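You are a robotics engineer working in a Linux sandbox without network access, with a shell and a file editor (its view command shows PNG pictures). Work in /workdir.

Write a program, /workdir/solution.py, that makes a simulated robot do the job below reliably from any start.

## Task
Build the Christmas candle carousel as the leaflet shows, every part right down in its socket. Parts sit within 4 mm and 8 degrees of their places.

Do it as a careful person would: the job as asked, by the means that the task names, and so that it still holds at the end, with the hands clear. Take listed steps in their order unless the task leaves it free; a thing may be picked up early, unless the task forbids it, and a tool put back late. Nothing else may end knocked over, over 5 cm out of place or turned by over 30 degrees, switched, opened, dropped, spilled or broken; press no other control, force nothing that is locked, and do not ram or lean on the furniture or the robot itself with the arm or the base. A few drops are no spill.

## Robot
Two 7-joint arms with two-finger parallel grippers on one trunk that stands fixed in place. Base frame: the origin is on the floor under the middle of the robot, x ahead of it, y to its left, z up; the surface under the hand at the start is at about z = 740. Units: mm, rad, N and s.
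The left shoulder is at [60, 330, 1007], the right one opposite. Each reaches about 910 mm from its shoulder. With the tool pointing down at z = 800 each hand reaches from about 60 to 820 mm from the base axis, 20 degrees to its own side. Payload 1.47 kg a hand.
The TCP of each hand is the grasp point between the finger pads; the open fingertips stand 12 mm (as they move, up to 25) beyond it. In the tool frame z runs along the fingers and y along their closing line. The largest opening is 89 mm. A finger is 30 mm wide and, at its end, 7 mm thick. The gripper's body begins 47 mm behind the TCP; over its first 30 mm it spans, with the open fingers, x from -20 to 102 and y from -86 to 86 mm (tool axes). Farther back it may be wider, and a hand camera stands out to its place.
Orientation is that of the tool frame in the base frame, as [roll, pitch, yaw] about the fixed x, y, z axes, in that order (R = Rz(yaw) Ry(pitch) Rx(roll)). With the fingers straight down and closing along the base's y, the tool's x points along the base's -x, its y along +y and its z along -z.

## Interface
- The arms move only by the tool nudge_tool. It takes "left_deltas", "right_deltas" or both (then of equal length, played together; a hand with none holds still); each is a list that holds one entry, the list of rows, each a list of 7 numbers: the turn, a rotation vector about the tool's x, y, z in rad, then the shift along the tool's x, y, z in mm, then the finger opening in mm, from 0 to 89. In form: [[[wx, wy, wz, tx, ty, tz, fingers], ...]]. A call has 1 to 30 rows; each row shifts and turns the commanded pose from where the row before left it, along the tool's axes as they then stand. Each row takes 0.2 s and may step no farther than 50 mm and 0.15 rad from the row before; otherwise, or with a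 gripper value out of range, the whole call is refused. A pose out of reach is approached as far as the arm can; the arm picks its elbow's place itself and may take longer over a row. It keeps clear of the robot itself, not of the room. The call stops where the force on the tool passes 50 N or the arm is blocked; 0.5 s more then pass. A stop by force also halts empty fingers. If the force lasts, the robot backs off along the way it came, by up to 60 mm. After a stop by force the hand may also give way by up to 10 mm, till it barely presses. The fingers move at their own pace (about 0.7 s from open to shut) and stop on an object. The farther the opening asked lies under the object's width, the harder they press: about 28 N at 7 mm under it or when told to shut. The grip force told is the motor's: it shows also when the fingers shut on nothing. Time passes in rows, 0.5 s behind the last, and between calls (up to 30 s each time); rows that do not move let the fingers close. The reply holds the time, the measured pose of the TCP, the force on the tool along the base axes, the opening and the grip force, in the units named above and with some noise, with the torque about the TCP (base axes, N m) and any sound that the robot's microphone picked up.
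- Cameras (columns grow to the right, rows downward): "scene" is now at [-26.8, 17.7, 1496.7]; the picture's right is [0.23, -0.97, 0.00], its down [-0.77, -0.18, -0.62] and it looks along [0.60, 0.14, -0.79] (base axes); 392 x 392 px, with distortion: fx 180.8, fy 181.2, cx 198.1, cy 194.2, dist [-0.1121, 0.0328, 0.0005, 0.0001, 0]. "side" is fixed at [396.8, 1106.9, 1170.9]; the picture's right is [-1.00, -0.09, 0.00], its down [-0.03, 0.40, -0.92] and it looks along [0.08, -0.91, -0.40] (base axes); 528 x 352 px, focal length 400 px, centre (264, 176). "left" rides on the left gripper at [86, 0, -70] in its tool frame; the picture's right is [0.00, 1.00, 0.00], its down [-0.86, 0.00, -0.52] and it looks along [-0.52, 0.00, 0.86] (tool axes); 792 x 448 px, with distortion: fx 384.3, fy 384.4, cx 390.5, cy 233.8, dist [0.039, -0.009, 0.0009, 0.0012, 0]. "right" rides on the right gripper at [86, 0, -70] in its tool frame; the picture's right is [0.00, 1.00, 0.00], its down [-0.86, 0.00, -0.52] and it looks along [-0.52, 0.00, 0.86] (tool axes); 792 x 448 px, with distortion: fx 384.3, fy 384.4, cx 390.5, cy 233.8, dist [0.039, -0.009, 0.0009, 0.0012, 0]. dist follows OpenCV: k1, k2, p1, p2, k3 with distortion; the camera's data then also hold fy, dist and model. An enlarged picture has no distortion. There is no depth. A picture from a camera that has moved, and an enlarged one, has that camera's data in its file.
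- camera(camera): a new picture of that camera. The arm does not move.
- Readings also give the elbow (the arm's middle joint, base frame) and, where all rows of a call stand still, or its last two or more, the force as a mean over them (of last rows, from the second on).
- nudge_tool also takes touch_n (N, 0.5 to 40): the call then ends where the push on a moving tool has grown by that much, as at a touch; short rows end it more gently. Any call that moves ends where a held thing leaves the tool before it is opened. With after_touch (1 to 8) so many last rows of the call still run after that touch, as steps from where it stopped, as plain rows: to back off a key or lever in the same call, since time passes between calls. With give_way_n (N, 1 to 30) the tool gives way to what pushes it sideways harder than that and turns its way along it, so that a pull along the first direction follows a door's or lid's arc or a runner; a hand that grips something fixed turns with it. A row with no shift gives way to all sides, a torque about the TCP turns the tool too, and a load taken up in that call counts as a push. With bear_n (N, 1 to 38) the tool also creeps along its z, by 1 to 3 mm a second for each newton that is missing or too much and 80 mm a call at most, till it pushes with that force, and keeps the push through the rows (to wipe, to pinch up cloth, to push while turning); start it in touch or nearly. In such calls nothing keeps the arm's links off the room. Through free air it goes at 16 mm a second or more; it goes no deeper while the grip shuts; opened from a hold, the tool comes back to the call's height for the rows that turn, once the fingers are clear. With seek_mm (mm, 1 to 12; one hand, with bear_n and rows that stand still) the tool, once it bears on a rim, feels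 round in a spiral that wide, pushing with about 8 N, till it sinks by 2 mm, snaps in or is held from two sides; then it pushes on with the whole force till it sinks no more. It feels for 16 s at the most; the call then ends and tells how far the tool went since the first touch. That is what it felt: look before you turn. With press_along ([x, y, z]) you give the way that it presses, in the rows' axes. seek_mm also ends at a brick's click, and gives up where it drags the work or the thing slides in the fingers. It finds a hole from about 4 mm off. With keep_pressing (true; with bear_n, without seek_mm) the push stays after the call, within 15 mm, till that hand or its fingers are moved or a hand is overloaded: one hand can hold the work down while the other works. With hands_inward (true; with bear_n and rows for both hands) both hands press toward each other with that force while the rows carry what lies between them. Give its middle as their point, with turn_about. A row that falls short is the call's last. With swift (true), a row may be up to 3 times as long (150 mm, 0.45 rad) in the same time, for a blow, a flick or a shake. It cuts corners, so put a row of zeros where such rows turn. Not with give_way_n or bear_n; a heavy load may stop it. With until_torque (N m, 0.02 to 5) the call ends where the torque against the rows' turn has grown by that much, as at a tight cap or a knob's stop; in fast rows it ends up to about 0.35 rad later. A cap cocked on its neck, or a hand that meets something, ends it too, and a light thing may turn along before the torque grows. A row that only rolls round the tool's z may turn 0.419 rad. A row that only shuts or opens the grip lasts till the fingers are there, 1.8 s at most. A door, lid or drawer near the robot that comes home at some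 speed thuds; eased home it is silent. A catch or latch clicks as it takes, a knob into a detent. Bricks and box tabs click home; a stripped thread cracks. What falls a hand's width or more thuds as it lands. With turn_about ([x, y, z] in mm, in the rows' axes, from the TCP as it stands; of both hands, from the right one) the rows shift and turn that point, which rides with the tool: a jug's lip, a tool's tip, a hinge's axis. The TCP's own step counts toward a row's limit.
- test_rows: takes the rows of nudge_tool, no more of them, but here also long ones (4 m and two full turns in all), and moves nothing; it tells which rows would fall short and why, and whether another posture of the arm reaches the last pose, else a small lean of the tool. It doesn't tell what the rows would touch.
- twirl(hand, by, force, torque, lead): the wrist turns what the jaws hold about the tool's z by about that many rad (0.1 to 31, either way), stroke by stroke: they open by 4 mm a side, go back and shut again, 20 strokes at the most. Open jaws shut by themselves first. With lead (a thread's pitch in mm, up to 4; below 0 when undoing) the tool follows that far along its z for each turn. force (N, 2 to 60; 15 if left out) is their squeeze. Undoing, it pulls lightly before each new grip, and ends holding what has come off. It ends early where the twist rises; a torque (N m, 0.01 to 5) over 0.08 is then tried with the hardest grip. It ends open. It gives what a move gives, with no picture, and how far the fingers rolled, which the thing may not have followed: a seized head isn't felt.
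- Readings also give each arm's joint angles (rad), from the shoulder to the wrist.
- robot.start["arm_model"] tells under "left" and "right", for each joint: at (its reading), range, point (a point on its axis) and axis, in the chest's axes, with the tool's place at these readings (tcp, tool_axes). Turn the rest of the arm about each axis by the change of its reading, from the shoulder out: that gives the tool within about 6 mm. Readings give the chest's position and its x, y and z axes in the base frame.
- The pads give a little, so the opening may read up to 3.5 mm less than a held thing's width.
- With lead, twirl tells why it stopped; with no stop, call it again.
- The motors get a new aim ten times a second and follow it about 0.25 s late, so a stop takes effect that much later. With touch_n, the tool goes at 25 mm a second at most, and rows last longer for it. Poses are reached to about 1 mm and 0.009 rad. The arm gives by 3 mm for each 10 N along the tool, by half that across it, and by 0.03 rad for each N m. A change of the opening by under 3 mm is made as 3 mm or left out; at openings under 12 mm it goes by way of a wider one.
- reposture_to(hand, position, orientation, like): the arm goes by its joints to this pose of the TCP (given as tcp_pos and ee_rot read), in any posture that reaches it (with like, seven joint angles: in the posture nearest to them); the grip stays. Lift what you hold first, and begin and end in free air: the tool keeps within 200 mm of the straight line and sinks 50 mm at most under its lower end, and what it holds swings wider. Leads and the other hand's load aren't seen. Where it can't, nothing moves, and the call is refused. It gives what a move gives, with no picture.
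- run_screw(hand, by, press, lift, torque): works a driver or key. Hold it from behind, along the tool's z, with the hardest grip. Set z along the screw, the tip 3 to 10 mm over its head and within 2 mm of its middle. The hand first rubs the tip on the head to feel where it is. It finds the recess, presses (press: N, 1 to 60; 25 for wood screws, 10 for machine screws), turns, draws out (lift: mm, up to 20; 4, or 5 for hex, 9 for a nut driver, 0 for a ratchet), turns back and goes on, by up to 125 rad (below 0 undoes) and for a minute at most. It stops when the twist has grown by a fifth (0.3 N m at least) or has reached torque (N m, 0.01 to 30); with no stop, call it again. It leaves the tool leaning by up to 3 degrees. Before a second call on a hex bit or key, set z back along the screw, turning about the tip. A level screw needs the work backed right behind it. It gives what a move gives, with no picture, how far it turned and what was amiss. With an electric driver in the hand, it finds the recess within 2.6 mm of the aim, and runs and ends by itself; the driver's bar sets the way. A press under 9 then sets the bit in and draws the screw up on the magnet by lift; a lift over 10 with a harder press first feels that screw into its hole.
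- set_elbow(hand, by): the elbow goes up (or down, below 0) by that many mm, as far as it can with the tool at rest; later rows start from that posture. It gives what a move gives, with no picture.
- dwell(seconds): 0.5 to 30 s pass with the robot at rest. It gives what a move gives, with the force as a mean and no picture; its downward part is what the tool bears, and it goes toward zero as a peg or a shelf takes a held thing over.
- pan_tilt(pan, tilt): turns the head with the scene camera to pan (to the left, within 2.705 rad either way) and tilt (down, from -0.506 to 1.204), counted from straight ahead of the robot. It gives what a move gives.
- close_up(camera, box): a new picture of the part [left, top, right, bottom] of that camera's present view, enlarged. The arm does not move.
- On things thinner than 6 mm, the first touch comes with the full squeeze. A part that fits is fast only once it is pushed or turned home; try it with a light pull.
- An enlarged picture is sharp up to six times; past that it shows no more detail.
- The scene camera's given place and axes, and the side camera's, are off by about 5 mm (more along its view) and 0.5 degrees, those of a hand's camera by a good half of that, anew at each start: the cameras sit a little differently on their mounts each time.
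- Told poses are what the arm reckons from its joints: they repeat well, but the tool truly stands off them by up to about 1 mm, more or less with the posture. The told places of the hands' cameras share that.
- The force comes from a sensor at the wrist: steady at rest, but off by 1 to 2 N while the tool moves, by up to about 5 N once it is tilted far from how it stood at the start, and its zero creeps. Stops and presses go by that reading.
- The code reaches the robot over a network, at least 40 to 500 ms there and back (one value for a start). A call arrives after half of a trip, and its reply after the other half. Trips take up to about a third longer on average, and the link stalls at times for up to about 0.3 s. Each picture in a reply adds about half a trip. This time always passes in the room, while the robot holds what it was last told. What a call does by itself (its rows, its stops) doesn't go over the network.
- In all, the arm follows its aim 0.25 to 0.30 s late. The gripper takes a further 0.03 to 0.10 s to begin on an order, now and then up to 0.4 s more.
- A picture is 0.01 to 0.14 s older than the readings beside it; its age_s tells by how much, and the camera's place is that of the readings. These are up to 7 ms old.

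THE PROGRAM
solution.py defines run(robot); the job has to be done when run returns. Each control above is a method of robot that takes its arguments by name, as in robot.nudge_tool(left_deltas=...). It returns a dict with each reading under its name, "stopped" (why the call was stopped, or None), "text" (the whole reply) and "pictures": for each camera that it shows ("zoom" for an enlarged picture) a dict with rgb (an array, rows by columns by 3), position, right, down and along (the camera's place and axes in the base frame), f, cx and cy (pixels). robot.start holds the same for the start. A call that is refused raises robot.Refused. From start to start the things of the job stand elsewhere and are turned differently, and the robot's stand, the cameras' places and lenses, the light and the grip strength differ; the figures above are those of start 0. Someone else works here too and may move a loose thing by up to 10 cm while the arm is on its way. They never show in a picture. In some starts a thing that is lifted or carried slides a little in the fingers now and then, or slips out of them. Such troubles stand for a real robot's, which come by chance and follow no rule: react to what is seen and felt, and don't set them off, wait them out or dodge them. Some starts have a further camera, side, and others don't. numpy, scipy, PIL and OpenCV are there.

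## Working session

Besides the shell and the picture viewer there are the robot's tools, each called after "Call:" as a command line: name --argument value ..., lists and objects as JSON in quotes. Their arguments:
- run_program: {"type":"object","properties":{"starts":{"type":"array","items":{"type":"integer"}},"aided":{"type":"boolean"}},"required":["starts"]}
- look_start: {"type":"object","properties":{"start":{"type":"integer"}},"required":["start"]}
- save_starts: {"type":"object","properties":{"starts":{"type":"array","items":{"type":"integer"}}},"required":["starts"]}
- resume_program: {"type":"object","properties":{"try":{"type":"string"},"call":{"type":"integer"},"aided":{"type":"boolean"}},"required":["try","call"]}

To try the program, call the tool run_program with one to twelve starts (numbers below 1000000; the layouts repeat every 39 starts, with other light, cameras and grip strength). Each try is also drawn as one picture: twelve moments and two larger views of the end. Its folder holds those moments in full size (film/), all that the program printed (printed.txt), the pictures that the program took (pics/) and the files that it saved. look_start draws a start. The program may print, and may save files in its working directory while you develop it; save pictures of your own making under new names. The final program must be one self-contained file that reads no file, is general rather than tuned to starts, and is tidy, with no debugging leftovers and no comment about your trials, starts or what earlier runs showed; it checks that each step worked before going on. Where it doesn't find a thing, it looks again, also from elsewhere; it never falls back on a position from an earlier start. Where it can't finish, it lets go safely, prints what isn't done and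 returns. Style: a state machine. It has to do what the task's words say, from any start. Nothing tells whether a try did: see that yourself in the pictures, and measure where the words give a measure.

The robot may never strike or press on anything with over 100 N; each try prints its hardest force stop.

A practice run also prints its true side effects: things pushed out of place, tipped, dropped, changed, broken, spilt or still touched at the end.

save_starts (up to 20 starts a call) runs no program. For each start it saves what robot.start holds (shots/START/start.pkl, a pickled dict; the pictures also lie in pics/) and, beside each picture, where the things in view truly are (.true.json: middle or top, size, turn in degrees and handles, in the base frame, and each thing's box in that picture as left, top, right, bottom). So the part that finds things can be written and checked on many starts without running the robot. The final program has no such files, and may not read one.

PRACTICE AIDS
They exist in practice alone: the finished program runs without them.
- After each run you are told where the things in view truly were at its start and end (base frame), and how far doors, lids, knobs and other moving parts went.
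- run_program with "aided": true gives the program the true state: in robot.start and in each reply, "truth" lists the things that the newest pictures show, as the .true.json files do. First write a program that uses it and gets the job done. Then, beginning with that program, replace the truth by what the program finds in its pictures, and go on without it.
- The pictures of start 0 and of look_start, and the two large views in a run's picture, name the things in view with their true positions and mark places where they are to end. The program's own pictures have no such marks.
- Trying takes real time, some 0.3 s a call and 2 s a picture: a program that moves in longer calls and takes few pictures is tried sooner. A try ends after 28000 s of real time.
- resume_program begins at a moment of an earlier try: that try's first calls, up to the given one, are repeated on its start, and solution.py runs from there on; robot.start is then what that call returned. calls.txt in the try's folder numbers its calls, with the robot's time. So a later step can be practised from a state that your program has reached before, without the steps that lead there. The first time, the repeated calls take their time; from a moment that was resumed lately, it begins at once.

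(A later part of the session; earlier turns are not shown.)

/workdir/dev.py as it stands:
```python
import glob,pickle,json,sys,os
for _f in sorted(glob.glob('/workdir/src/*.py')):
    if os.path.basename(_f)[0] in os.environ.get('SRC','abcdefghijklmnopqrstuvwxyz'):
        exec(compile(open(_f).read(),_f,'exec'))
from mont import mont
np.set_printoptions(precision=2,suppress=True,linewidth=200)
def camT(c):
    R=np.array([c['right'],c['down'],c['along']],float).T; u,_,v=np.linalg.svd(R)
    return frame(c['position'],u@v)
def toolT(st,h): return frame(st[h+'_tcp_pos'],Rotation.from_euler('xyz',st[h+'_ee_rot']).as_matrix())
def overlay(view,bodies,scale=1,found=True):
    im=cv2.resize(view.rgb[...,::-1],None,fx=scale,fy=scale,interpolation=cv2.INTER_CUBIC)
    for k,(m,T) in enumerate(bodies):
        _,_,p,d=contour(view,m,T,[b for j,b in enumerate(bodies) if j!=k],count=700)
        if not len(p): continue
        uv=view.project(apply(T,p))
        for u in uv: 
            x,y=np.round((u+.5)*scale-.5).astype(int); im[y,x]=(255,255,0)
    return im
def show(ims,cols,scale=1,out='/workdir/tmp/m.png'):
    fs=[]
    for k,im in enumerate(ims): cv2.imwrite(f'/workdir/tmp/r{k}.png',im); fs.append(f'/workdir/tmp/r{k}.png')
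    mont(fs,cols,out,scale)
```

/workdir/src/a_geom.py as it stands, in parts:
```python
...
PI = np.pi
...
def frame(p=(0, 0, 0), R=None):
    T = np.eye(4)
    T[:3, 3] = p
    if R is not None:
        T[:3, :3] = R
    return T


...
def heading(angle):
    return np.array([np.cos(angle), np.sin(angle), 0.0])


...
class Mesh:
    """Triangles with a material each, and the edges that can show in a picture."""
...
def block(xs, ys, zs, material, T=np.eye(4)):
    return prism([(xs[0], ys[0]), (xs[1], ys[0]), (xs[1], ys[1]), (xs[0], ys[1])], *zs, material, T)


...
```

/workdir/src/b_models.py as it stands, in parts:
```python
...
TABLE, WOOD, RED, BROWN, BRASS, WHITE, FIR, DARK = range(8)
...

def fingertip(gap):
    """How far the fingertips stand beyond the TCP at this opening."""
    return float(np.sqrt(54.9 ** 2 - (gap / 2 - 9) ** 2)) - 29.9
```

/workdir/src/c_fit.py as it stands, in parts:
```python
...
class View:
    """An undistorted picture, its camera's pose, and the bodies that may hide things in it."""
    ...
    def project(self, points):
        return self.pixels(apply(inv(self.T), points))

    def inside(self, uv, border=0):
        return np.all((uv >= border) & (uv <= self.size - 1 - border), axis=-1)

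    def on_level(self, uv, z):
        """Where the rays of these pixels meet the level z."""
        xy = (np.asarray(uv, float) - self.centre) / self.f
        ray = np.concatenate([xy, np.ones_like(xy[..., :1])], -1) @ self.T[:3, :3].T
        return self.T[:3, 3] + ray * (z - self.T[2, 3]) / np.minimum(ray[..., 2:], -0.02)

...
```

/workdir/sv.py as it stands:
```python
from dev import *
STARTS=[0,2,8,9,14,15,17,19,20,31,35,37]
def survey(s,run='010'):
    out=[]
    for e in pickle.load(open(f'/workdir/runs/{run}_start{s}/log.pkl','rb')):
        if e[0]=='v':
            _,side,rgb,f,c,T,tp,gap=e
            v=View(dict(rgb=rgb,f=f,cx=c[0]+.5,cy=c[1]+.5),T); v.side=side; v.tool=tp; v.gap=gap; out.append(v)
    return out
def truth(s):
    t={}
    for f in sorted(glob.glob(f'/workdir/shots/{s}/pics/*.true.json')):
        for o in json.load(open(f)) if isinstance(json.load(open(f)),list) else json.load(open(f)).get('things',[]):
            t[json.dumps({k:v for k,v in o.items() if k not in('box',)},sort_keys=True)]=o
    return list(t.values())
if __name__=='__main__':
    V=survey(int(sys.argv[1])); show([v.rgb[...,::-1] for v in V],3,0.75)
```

View /workdir/tmp/m.png

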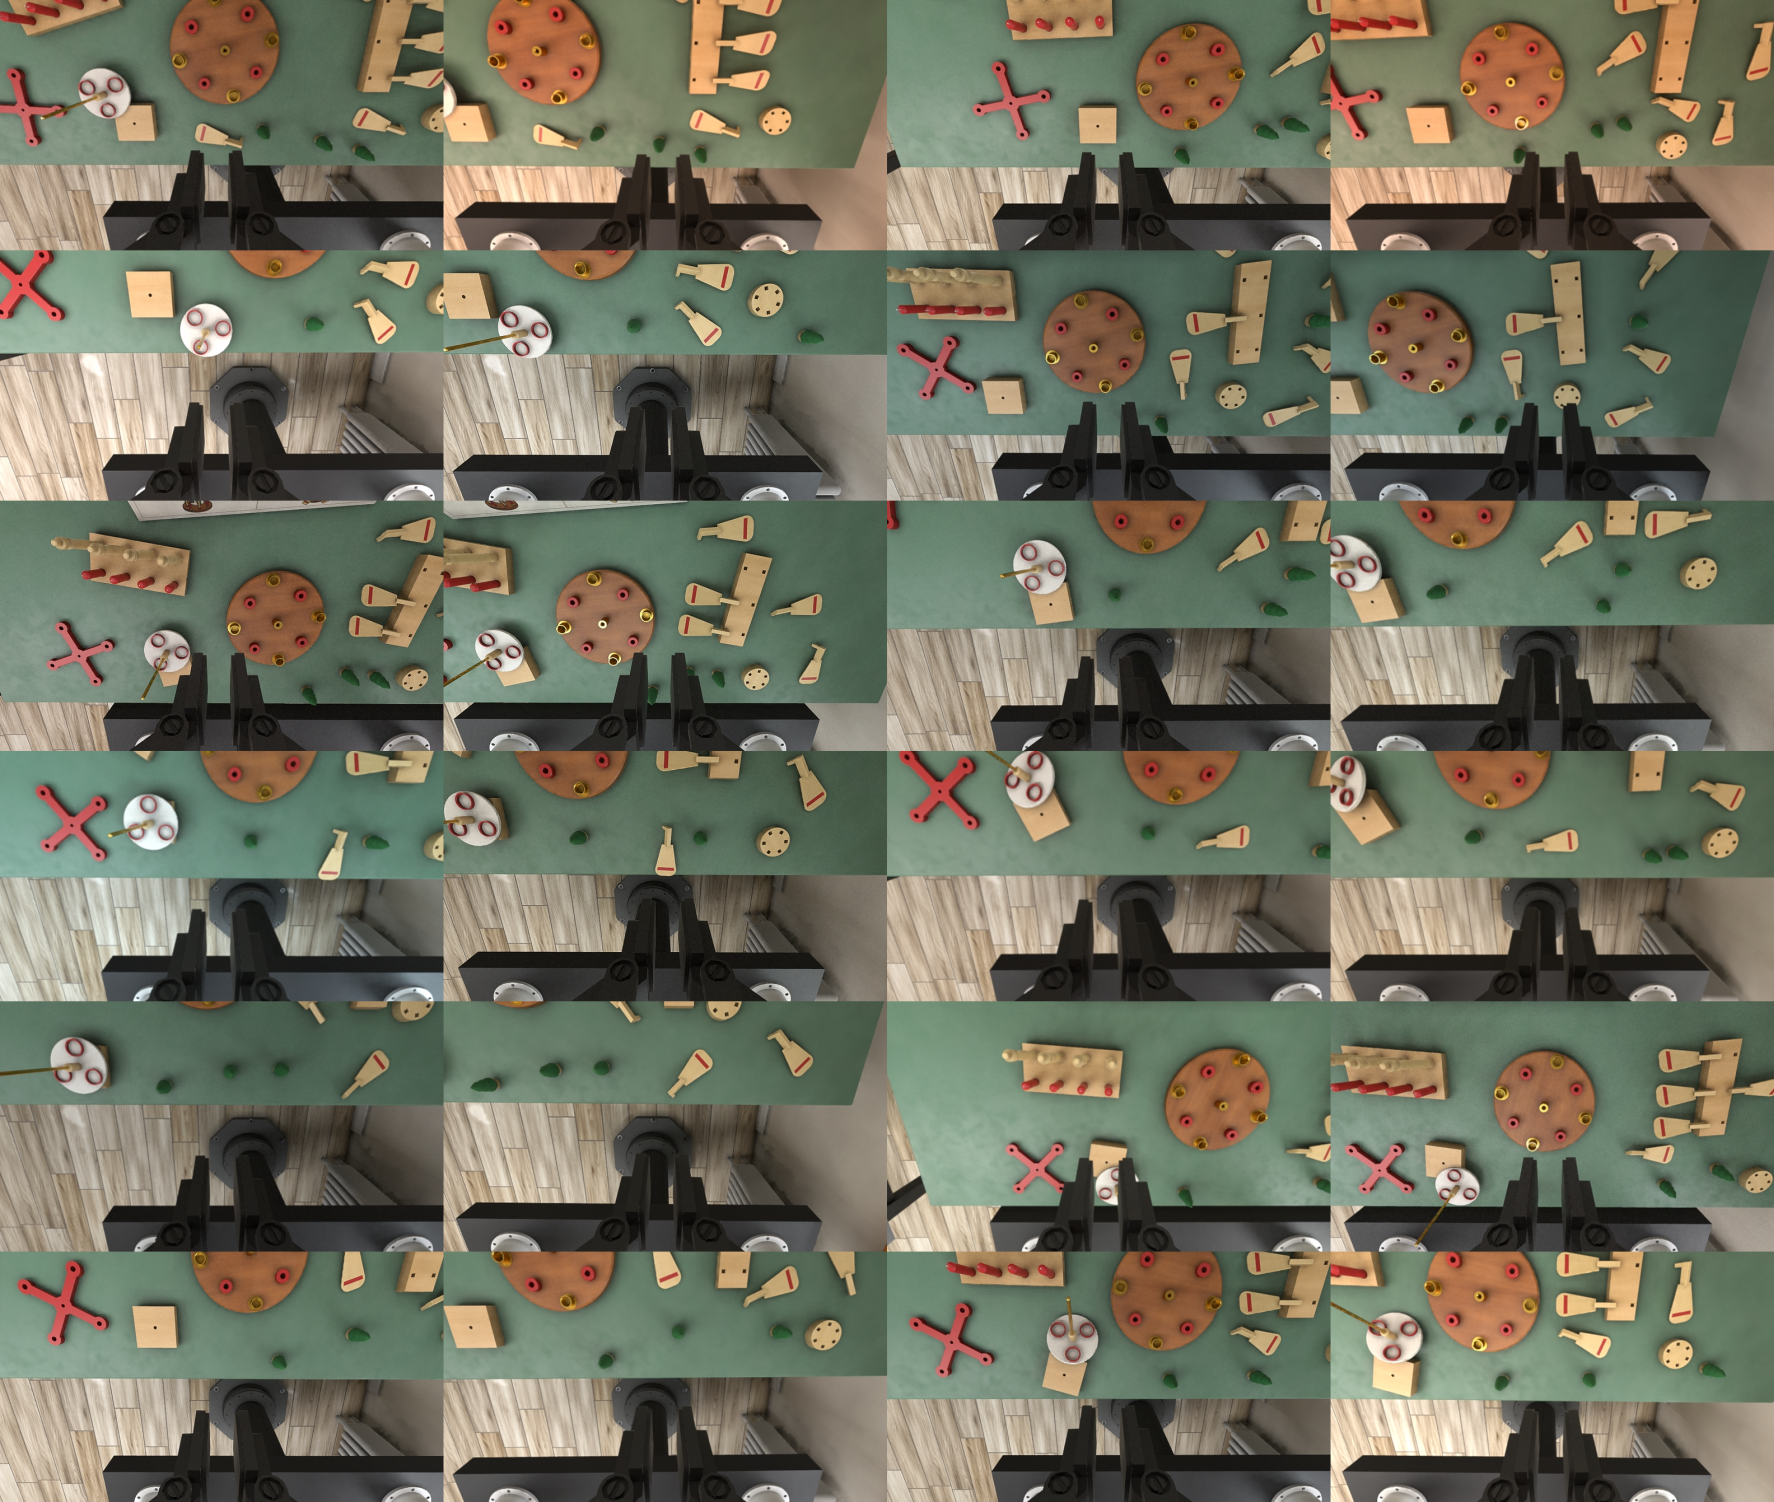

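```bash
cd /workdir && cat >> sv.py <<'E'
E
cat > t6.py <<'E'
from sv import *
import matplotlib; matplotlib.use('Agg')
E
python t6.py 2>&1 | tail -1
cat > t6.py <<'E'
from sv import *
def table_colour(v):
    p=v.on_level(np.stack(np.meshgrid(np.arange(0,v.size[0],8),np.arange(0,v.size[1],8)),-1).reshape(-1,2),740)
    c=v.rgb[::8,::8].reshape(-1,3).astype(float)+4
    green=(np.log(c[:,1])-(np.log(c[:,0])+np.log(c[:,2]))/2>0.12)&(c[:,1]>45)&(c[:,1]>c[:,0])
    return np.median(c[green],0),green.mean()
def feat(rgb,t):
    l=np.log((rgb.astype(float)+4)/t); return np.stack([l[...,0]-l[...,1],l[...,2]-l[...,1],l[...,1]],-1)
for s in STARTS:
    V=survey(s); tr=truth(s); out={}
    tc=[table_colour(v) for v in V]
    for side in('left','right'):
      out={}
      for v,(t,fr) in zip(V,tc):
        if v.side!=side: continue
        def add(name,p):
            uv=v.project(p)
            if v.inside(uv,5) and not (uv[1]>250 and abs(uv[0]-392)<150): out.setdefault(name,[]).append(feat(np.median(v.rgb[int(uv[1])-1:int(uv[1])+2,int(uv[0])-1:int(uv[0])+2].reshape(-1,3),0),t))
        for o in tr:
            c=np.array(o['centre']); y=np.radians(o['yaw'])
            if o['name']=='carousel base':
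                for k in range(4): add('brown',np.r_[c[:2],760]+40*heading(y+k*PI/2))
            if o['name']=='carousel cross':
                for k in range(4): add('red',np.r_[c[:2],752]+30*heading(y+PI/4+k*PI/2))
            if o['name']=='carousel hub': add('wood',np.r_[c[:2],760])
            if o['name']=='little fir tree': add('fir',c)
            if o['name']=='carousel turntable' and o['tilt']<3:
                for k in range(3): add('white',np.r_[c[:2],770]+35*heading(y+PI/2+PI/3+k*2*PI/3))
      ts=np.array([t for v,(t,fr) in zip(V,tc) if v.side==side])
      print(s,side[0],np.median(ts,0).round(0),np.ptp(np.log(ts[:,0]/ts[:,1])).round(2),np.ptp(np.log(ts[:,1])).round(2),' '.join(f"{k}{np.median(out[k],0)}" for k in ('brown','red','wood','fir','white') if k in out))
E
python t6.py
```

```text
ModuleNotFoundError: No module named 'matplotlib'
0 l [ 91. 111.  91.] 0.03 0.19 brown[ 0.63 -0.24 -0.22] red[ 0.91  0.16 -0.15] fir[-0.45 -0.38 -0.43] white[0.25 0.13 0.61]
0 r [106. 114.  88.] 0.01 0.2 brown[ 0.59 -0.17 -0.09] wood[ 0.34 -0.12  0.52] fir[-0.38 -0.39 -0.45] white[0.08 0.14 0.73]
2 l [102. 125. 102.] 0.03 0.14 brown[ 0.62 -0.25 -0.18] red[ 1.17  0.15 -0.56] fir[-0.44 -0.38 -0.53] white[0.25 0.13 0.55]
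2 r [110. 116.  87.] 0.02 0.22 brown[ 0.57 -0.13 -0.05] red[ 0.82  0.16 -0.06] wood[ 0.31 -0.08  0.6 ] fir[-0.4  -0.38 -0.45]
8 l [104. 129. 108.] 0.02 0.16 brown[ 0.66 -0.3  -0.22] red[ 1.27  0.16 -0.61] fir[-0.44 -0.35 -0.22] white[0.25 0.14 0.56]
8 r [ 85. 108.  91.] 0.03 0.25 brown[ 0.62 -0.24 -0.06] wood[ 0.37 -0.12  0.45] fir[-0.39 -0.31 -0.35] white[0.24 0.14 0.65]
9 l [ 86. 110.  96.] 0.03 0.24 brown[ 0.61 -0.18 -0.15] red[ 0.88  0.17 -0.11] wood[ 0.35 -0.12  0.46] fir[-0.44 -0.37 -0.49] white[0.27 0.12 0.57]
9 r [76. 97. 85.] 0.02 0.14 brown[ 0.55 -0.1   0.1 ] wood[ 0.34 -0.09  0.6 ] fir[-0.43 -0.37 -0.36]
14 l [ 96. 116.  99.] 0.02 0.21 brown[ 0.62 -0.21 -0.16] red[ 0.79  0.18 -0.  ] wood[ 0.36 -0.11  0.45] fir[-0.42 -0.41 -0.53] white[0.24 0.13 0.56]
14 r [ 88. 112.  94.] 0.02 0.2 brown[ 0.52 -0.08  0.06] wood[ 0.34 -0.09  0.53] fir[-0.42 -0.39 -0.58] white[0.22 0.14 0.75]
15 l [ 96. 120. 102.] 0.03 0.14 brown[ 0.67 -0.3  -0.23] red[ 1.32  0.14 -0.73] fir[-0.41 -0.37 -0.56] white[0.24 0.13 0.55]
15 r [ 86. 109.  90.] 0.01 0.16 brown[ 0.61 -0.22 -0.08] wood[ 0.36 -0.13  0.5 ] fir[-0.44 -0.38 -0.39] white[0.24 0.11 0.64]
17 l [103. 139. 123.] 0.01 0.18 brown[ 0.66 -0.27 -0.23] red[ 1.14  0.15 -0.49] fir[-0.38 -0.37 -0.51] white[0.25 0.12 0.55]
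17 r [ 83. 104.  85.] 0.02 0.1 brown[ 0.63 -0.21 -0.06] wood[ 0.36 -0.12  0.49] fir[-0.44 -0.35 -0.25] white[0.24 0.13 0.64]
19 l [103. 127. 106.] 0.02 0.1 brown[ 0.67 -0.3  -0.22] red[ 1.27  0.14 -0.66] fir[-0.46 -0.35 -0.34]
19 r [81. 97. 77.] 0.02 0.36 brown[ 0.64 -0.25 -0.1 ] wood[ 0.36 -0.12  0.49] fir[-0.41 -0.4  -0.47]
20 l [ 93. 119. 100.] 0.01 0.18 brown[ 0.67 -0.28 -0.25] red[ 1.31  0.14 -0.64] fir[-0.44 -0.37 -0.38] white[0.26 0.14 0.62]
20 r [ 82. 102.  84.] 0.01 0.18 brown[ 0.64 -0.24 -0.06] wood[ 0.37 -0.15  0.45] fir[-0.41 -0.32 -0.4 ]
31 l [107. 135. 111.] 0.03 0.1 brown[ 0.61 -0.23 -0.19] red[ 1.14  0.17 -0.55] fir[-0.42 -0.38 -0.55] white[0.24 0.14 0.56]
31 r [ 93. 115.  96.] 0.02 0.29 brown[ 0.57 -0.15 -0.04] red[0.73 0.16 0.05] wood[ 0.35 -0.12  0.42] fir[-0.4  -0.38 -0.57] white[0.22 0.13 0.63]
35 l [107. 133. 114.] 0.03 0.24 brown[ 0.66 -0.27 -0.22] red[ 1.23  0.14 -0.61] fir[-0.39 -0.39 -0.62] white[0.25 0.14 0.56]
35 r [103. 127. 105.] 0.01 0.19 brown[ 0.62 -0.23 -0.1 ] wood[ 0.36 -0.12  0.48] fir[-0.4  -0.36 -0.53]
37 l [100. 122. 104.] 0.03 0.25 brown[ 0.64 -0.26 -0.2 ] red[ 1.01  0.15 -0.33] fir[-0.43 -0.41 -0.5 ]
37 r [111. 135. 109.] 0.02 0.16 brown[ 0.58 -0.18 -0.01] wood[ 0.32 -0.11  0.52] fir[-0.38 -0.36 -0.43]
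```

```bash
cd /workdir && cat > t7.py <<'E'
from sv import *
SWATCHES=[(TABLE,0,0,0),(TABLE,0,0,0.3),(TABLE,-0.02,-0.03,-0.5),(TABLE,0,-0.05,-1.0),
 (WOOD,0.35,-0.11,0.5),(WOOD,0.4,-0.2,0.1),(WOOD,0.38,-0.24,-0.4),
 (RED,0.8,0.16,0),(RED,1.2,0.15,-0.6),(RED,0.6,0.15,0.2),(RED,0.9,0.1,-1.0),
 (BROWN,0.62,-0.22,-0.15),(BROWN,0.55,-0.1,0.05),(BROWN,0.68,-0.25,-0.8),
 (BRASS,0.42,-0.9,0),(BRASS,0.38,-0.6,0.3),(BRASS,0.4,-0.7,-0.7),
 (WHITE,0.24,0.13,0.6),(WHITE,0.24,0.13,0.1),
 (FIR,-0.42,-0.37,-0.45),(FIR,-0.3,-0.3,-0.9),
 (DARK,0.22,0.14,-1.2),(DARK,0.22,0.14,-0.6)]
SW=np.array(SWATCHES)
def table_colour(v):
    c=v.rgb[::8,::8].reshape(-1,3).astype(float)+4
    green=(np.log(c[:,1])-(np.log(c[:,0])+np.log(c[:,2]))/2>0.12)&(c[:,1]>45)&(c[:,1]>c[:,0])
    return np.median(c[green],0)
def classes(v):
    l=np.log((cv2.GaussianBlur(v.rgb.astype(np.float32),(0,0),0.8)+4)/table_colour(v).astype(np.float32))
    f=np.stack([l[...,0]-l[...,1],l[...,2]-l[...,1],0.3*l[...,1]],-1)
    P=(SW[:,1:]*[1,1,0.3]).astype(np.float32)
    return SW[:,0].astype(int)[np.argmax(f@P.T-0.5*np.sum(P**2,1),-1)]
PAL=np.array([(60,90,60),(140,200,240),(0,0,255),(20,70,140),(0,220,220),(255,255,255),(0,200,0),(0,0,0)],np.uint8)
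if __name__=='__main__':
    ims=[]
    for s,k in [(0,0),(0,8),(9,9),(14,9),(17,2),(20,3)]:
        v=survey(s)[k]; ims+=[PAL[classes(v)]]
    show(ims,2,1)
E
python t7.py
```

```text
(no output)
```

View /workdir/tmp/m.png

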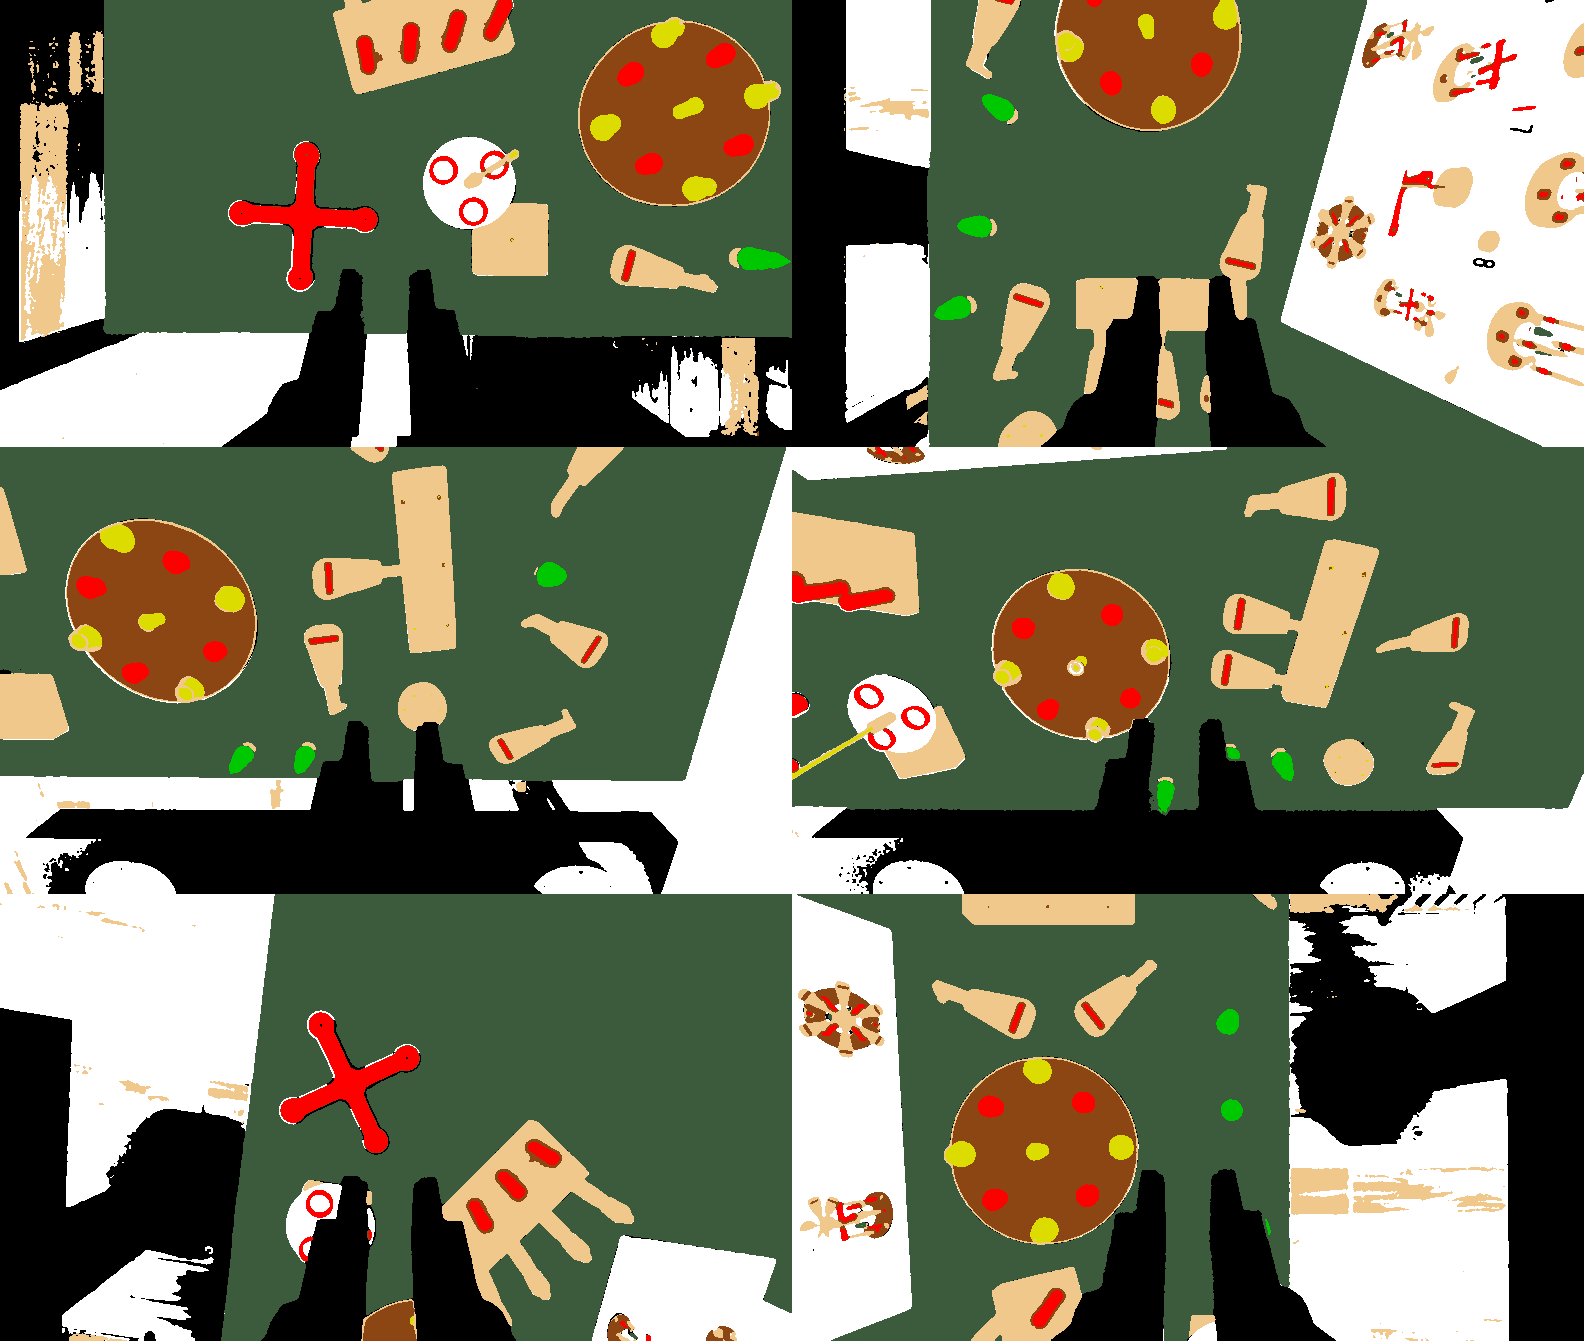

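```bash
cd /workdir && python - <<'E'
import re
s=open('src/b_models.py').read()
s=s.replace('''def fingertip(gap):''','''def post_rack_mesh():
    return Mesh(block((-92, 92), (-40, 40), (0, 19), WOOD))


def vane_rack_mesh():
    return Mesh(block((-95, 95), (-24, 24), (0, 20), WOOD))


def stand_mesh():
    return Mesh(block((-35, 35), (-35, 35), (0, 24), WOOD))


def fingertip(gap):''')
s+='''

def finger_boxes(gap):
    """The fingers and their links as boxes (low and high corner) in the tool frame."""
    tip, inner = fingertip(gap), gap / 2
    one = [((-15, inner, tip - 10), (15, inner + 7, tip)),
           ((-15, inner, tip - 38), (15, inner + 13, tip - 10)),
           ((-15, inner, tip - 56), (15, inner + 22, tip - 36)),
           ((-15, inner, -75), (15, 55 + 0.36 * gap, tip - 54))]
    return one + [((x0, -y1, z0), (x1, -y0, z1)) for (x0, y0, z0), (x1, y1, z1) in one]


def finger_mesh(gap, grow=0.7):
    return Mesh(*[block(*np.transpose([np.subtract(low, grow), np.add(high, grow)]), DARK)
                  for low, high in finger_boxes(gap)])
'''
open('src/b_models.py','w').write(s)
E
cat > t8.py <<'E'
from sv import *
V=survey(0); ims=[]
for v in V[0],V[8]: ims.append(overlay(v,[(finger_mesh(v.gap),v.tool)])[200:,150:650])
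L=pickle.load(open('runs/008_start0/log.pkl','rb'))
D=pickle.load(open('tmp/Dleft.pkl','rb'))
for rd,pic,h,tag in L:
    if tag=='finger' or 'finger' in str(tag):
        v=View(pic,camT(pic)@D); print(tag,h,rd[h+'_finger_gap'],v.size,v.f)
        ims.append(overlay(v,[(finger_mesh(rd[h+'_finger_gap']),toolT(rd,h))]))
show(ims[:8],3,0.7)
E
python t8.py
```

```text
finger right 88.8 [792 447] 509.3
finger right 60.0 [792 447] 509.3
finger right 40.0 [792 447] 509.3
finger right 24.8 [792 447] 878.7
finger right 14.0 [792 447] 878.7
finger right 8.0 [792 447] 878.7
finger right 0.0 [792 447] 878.7
```

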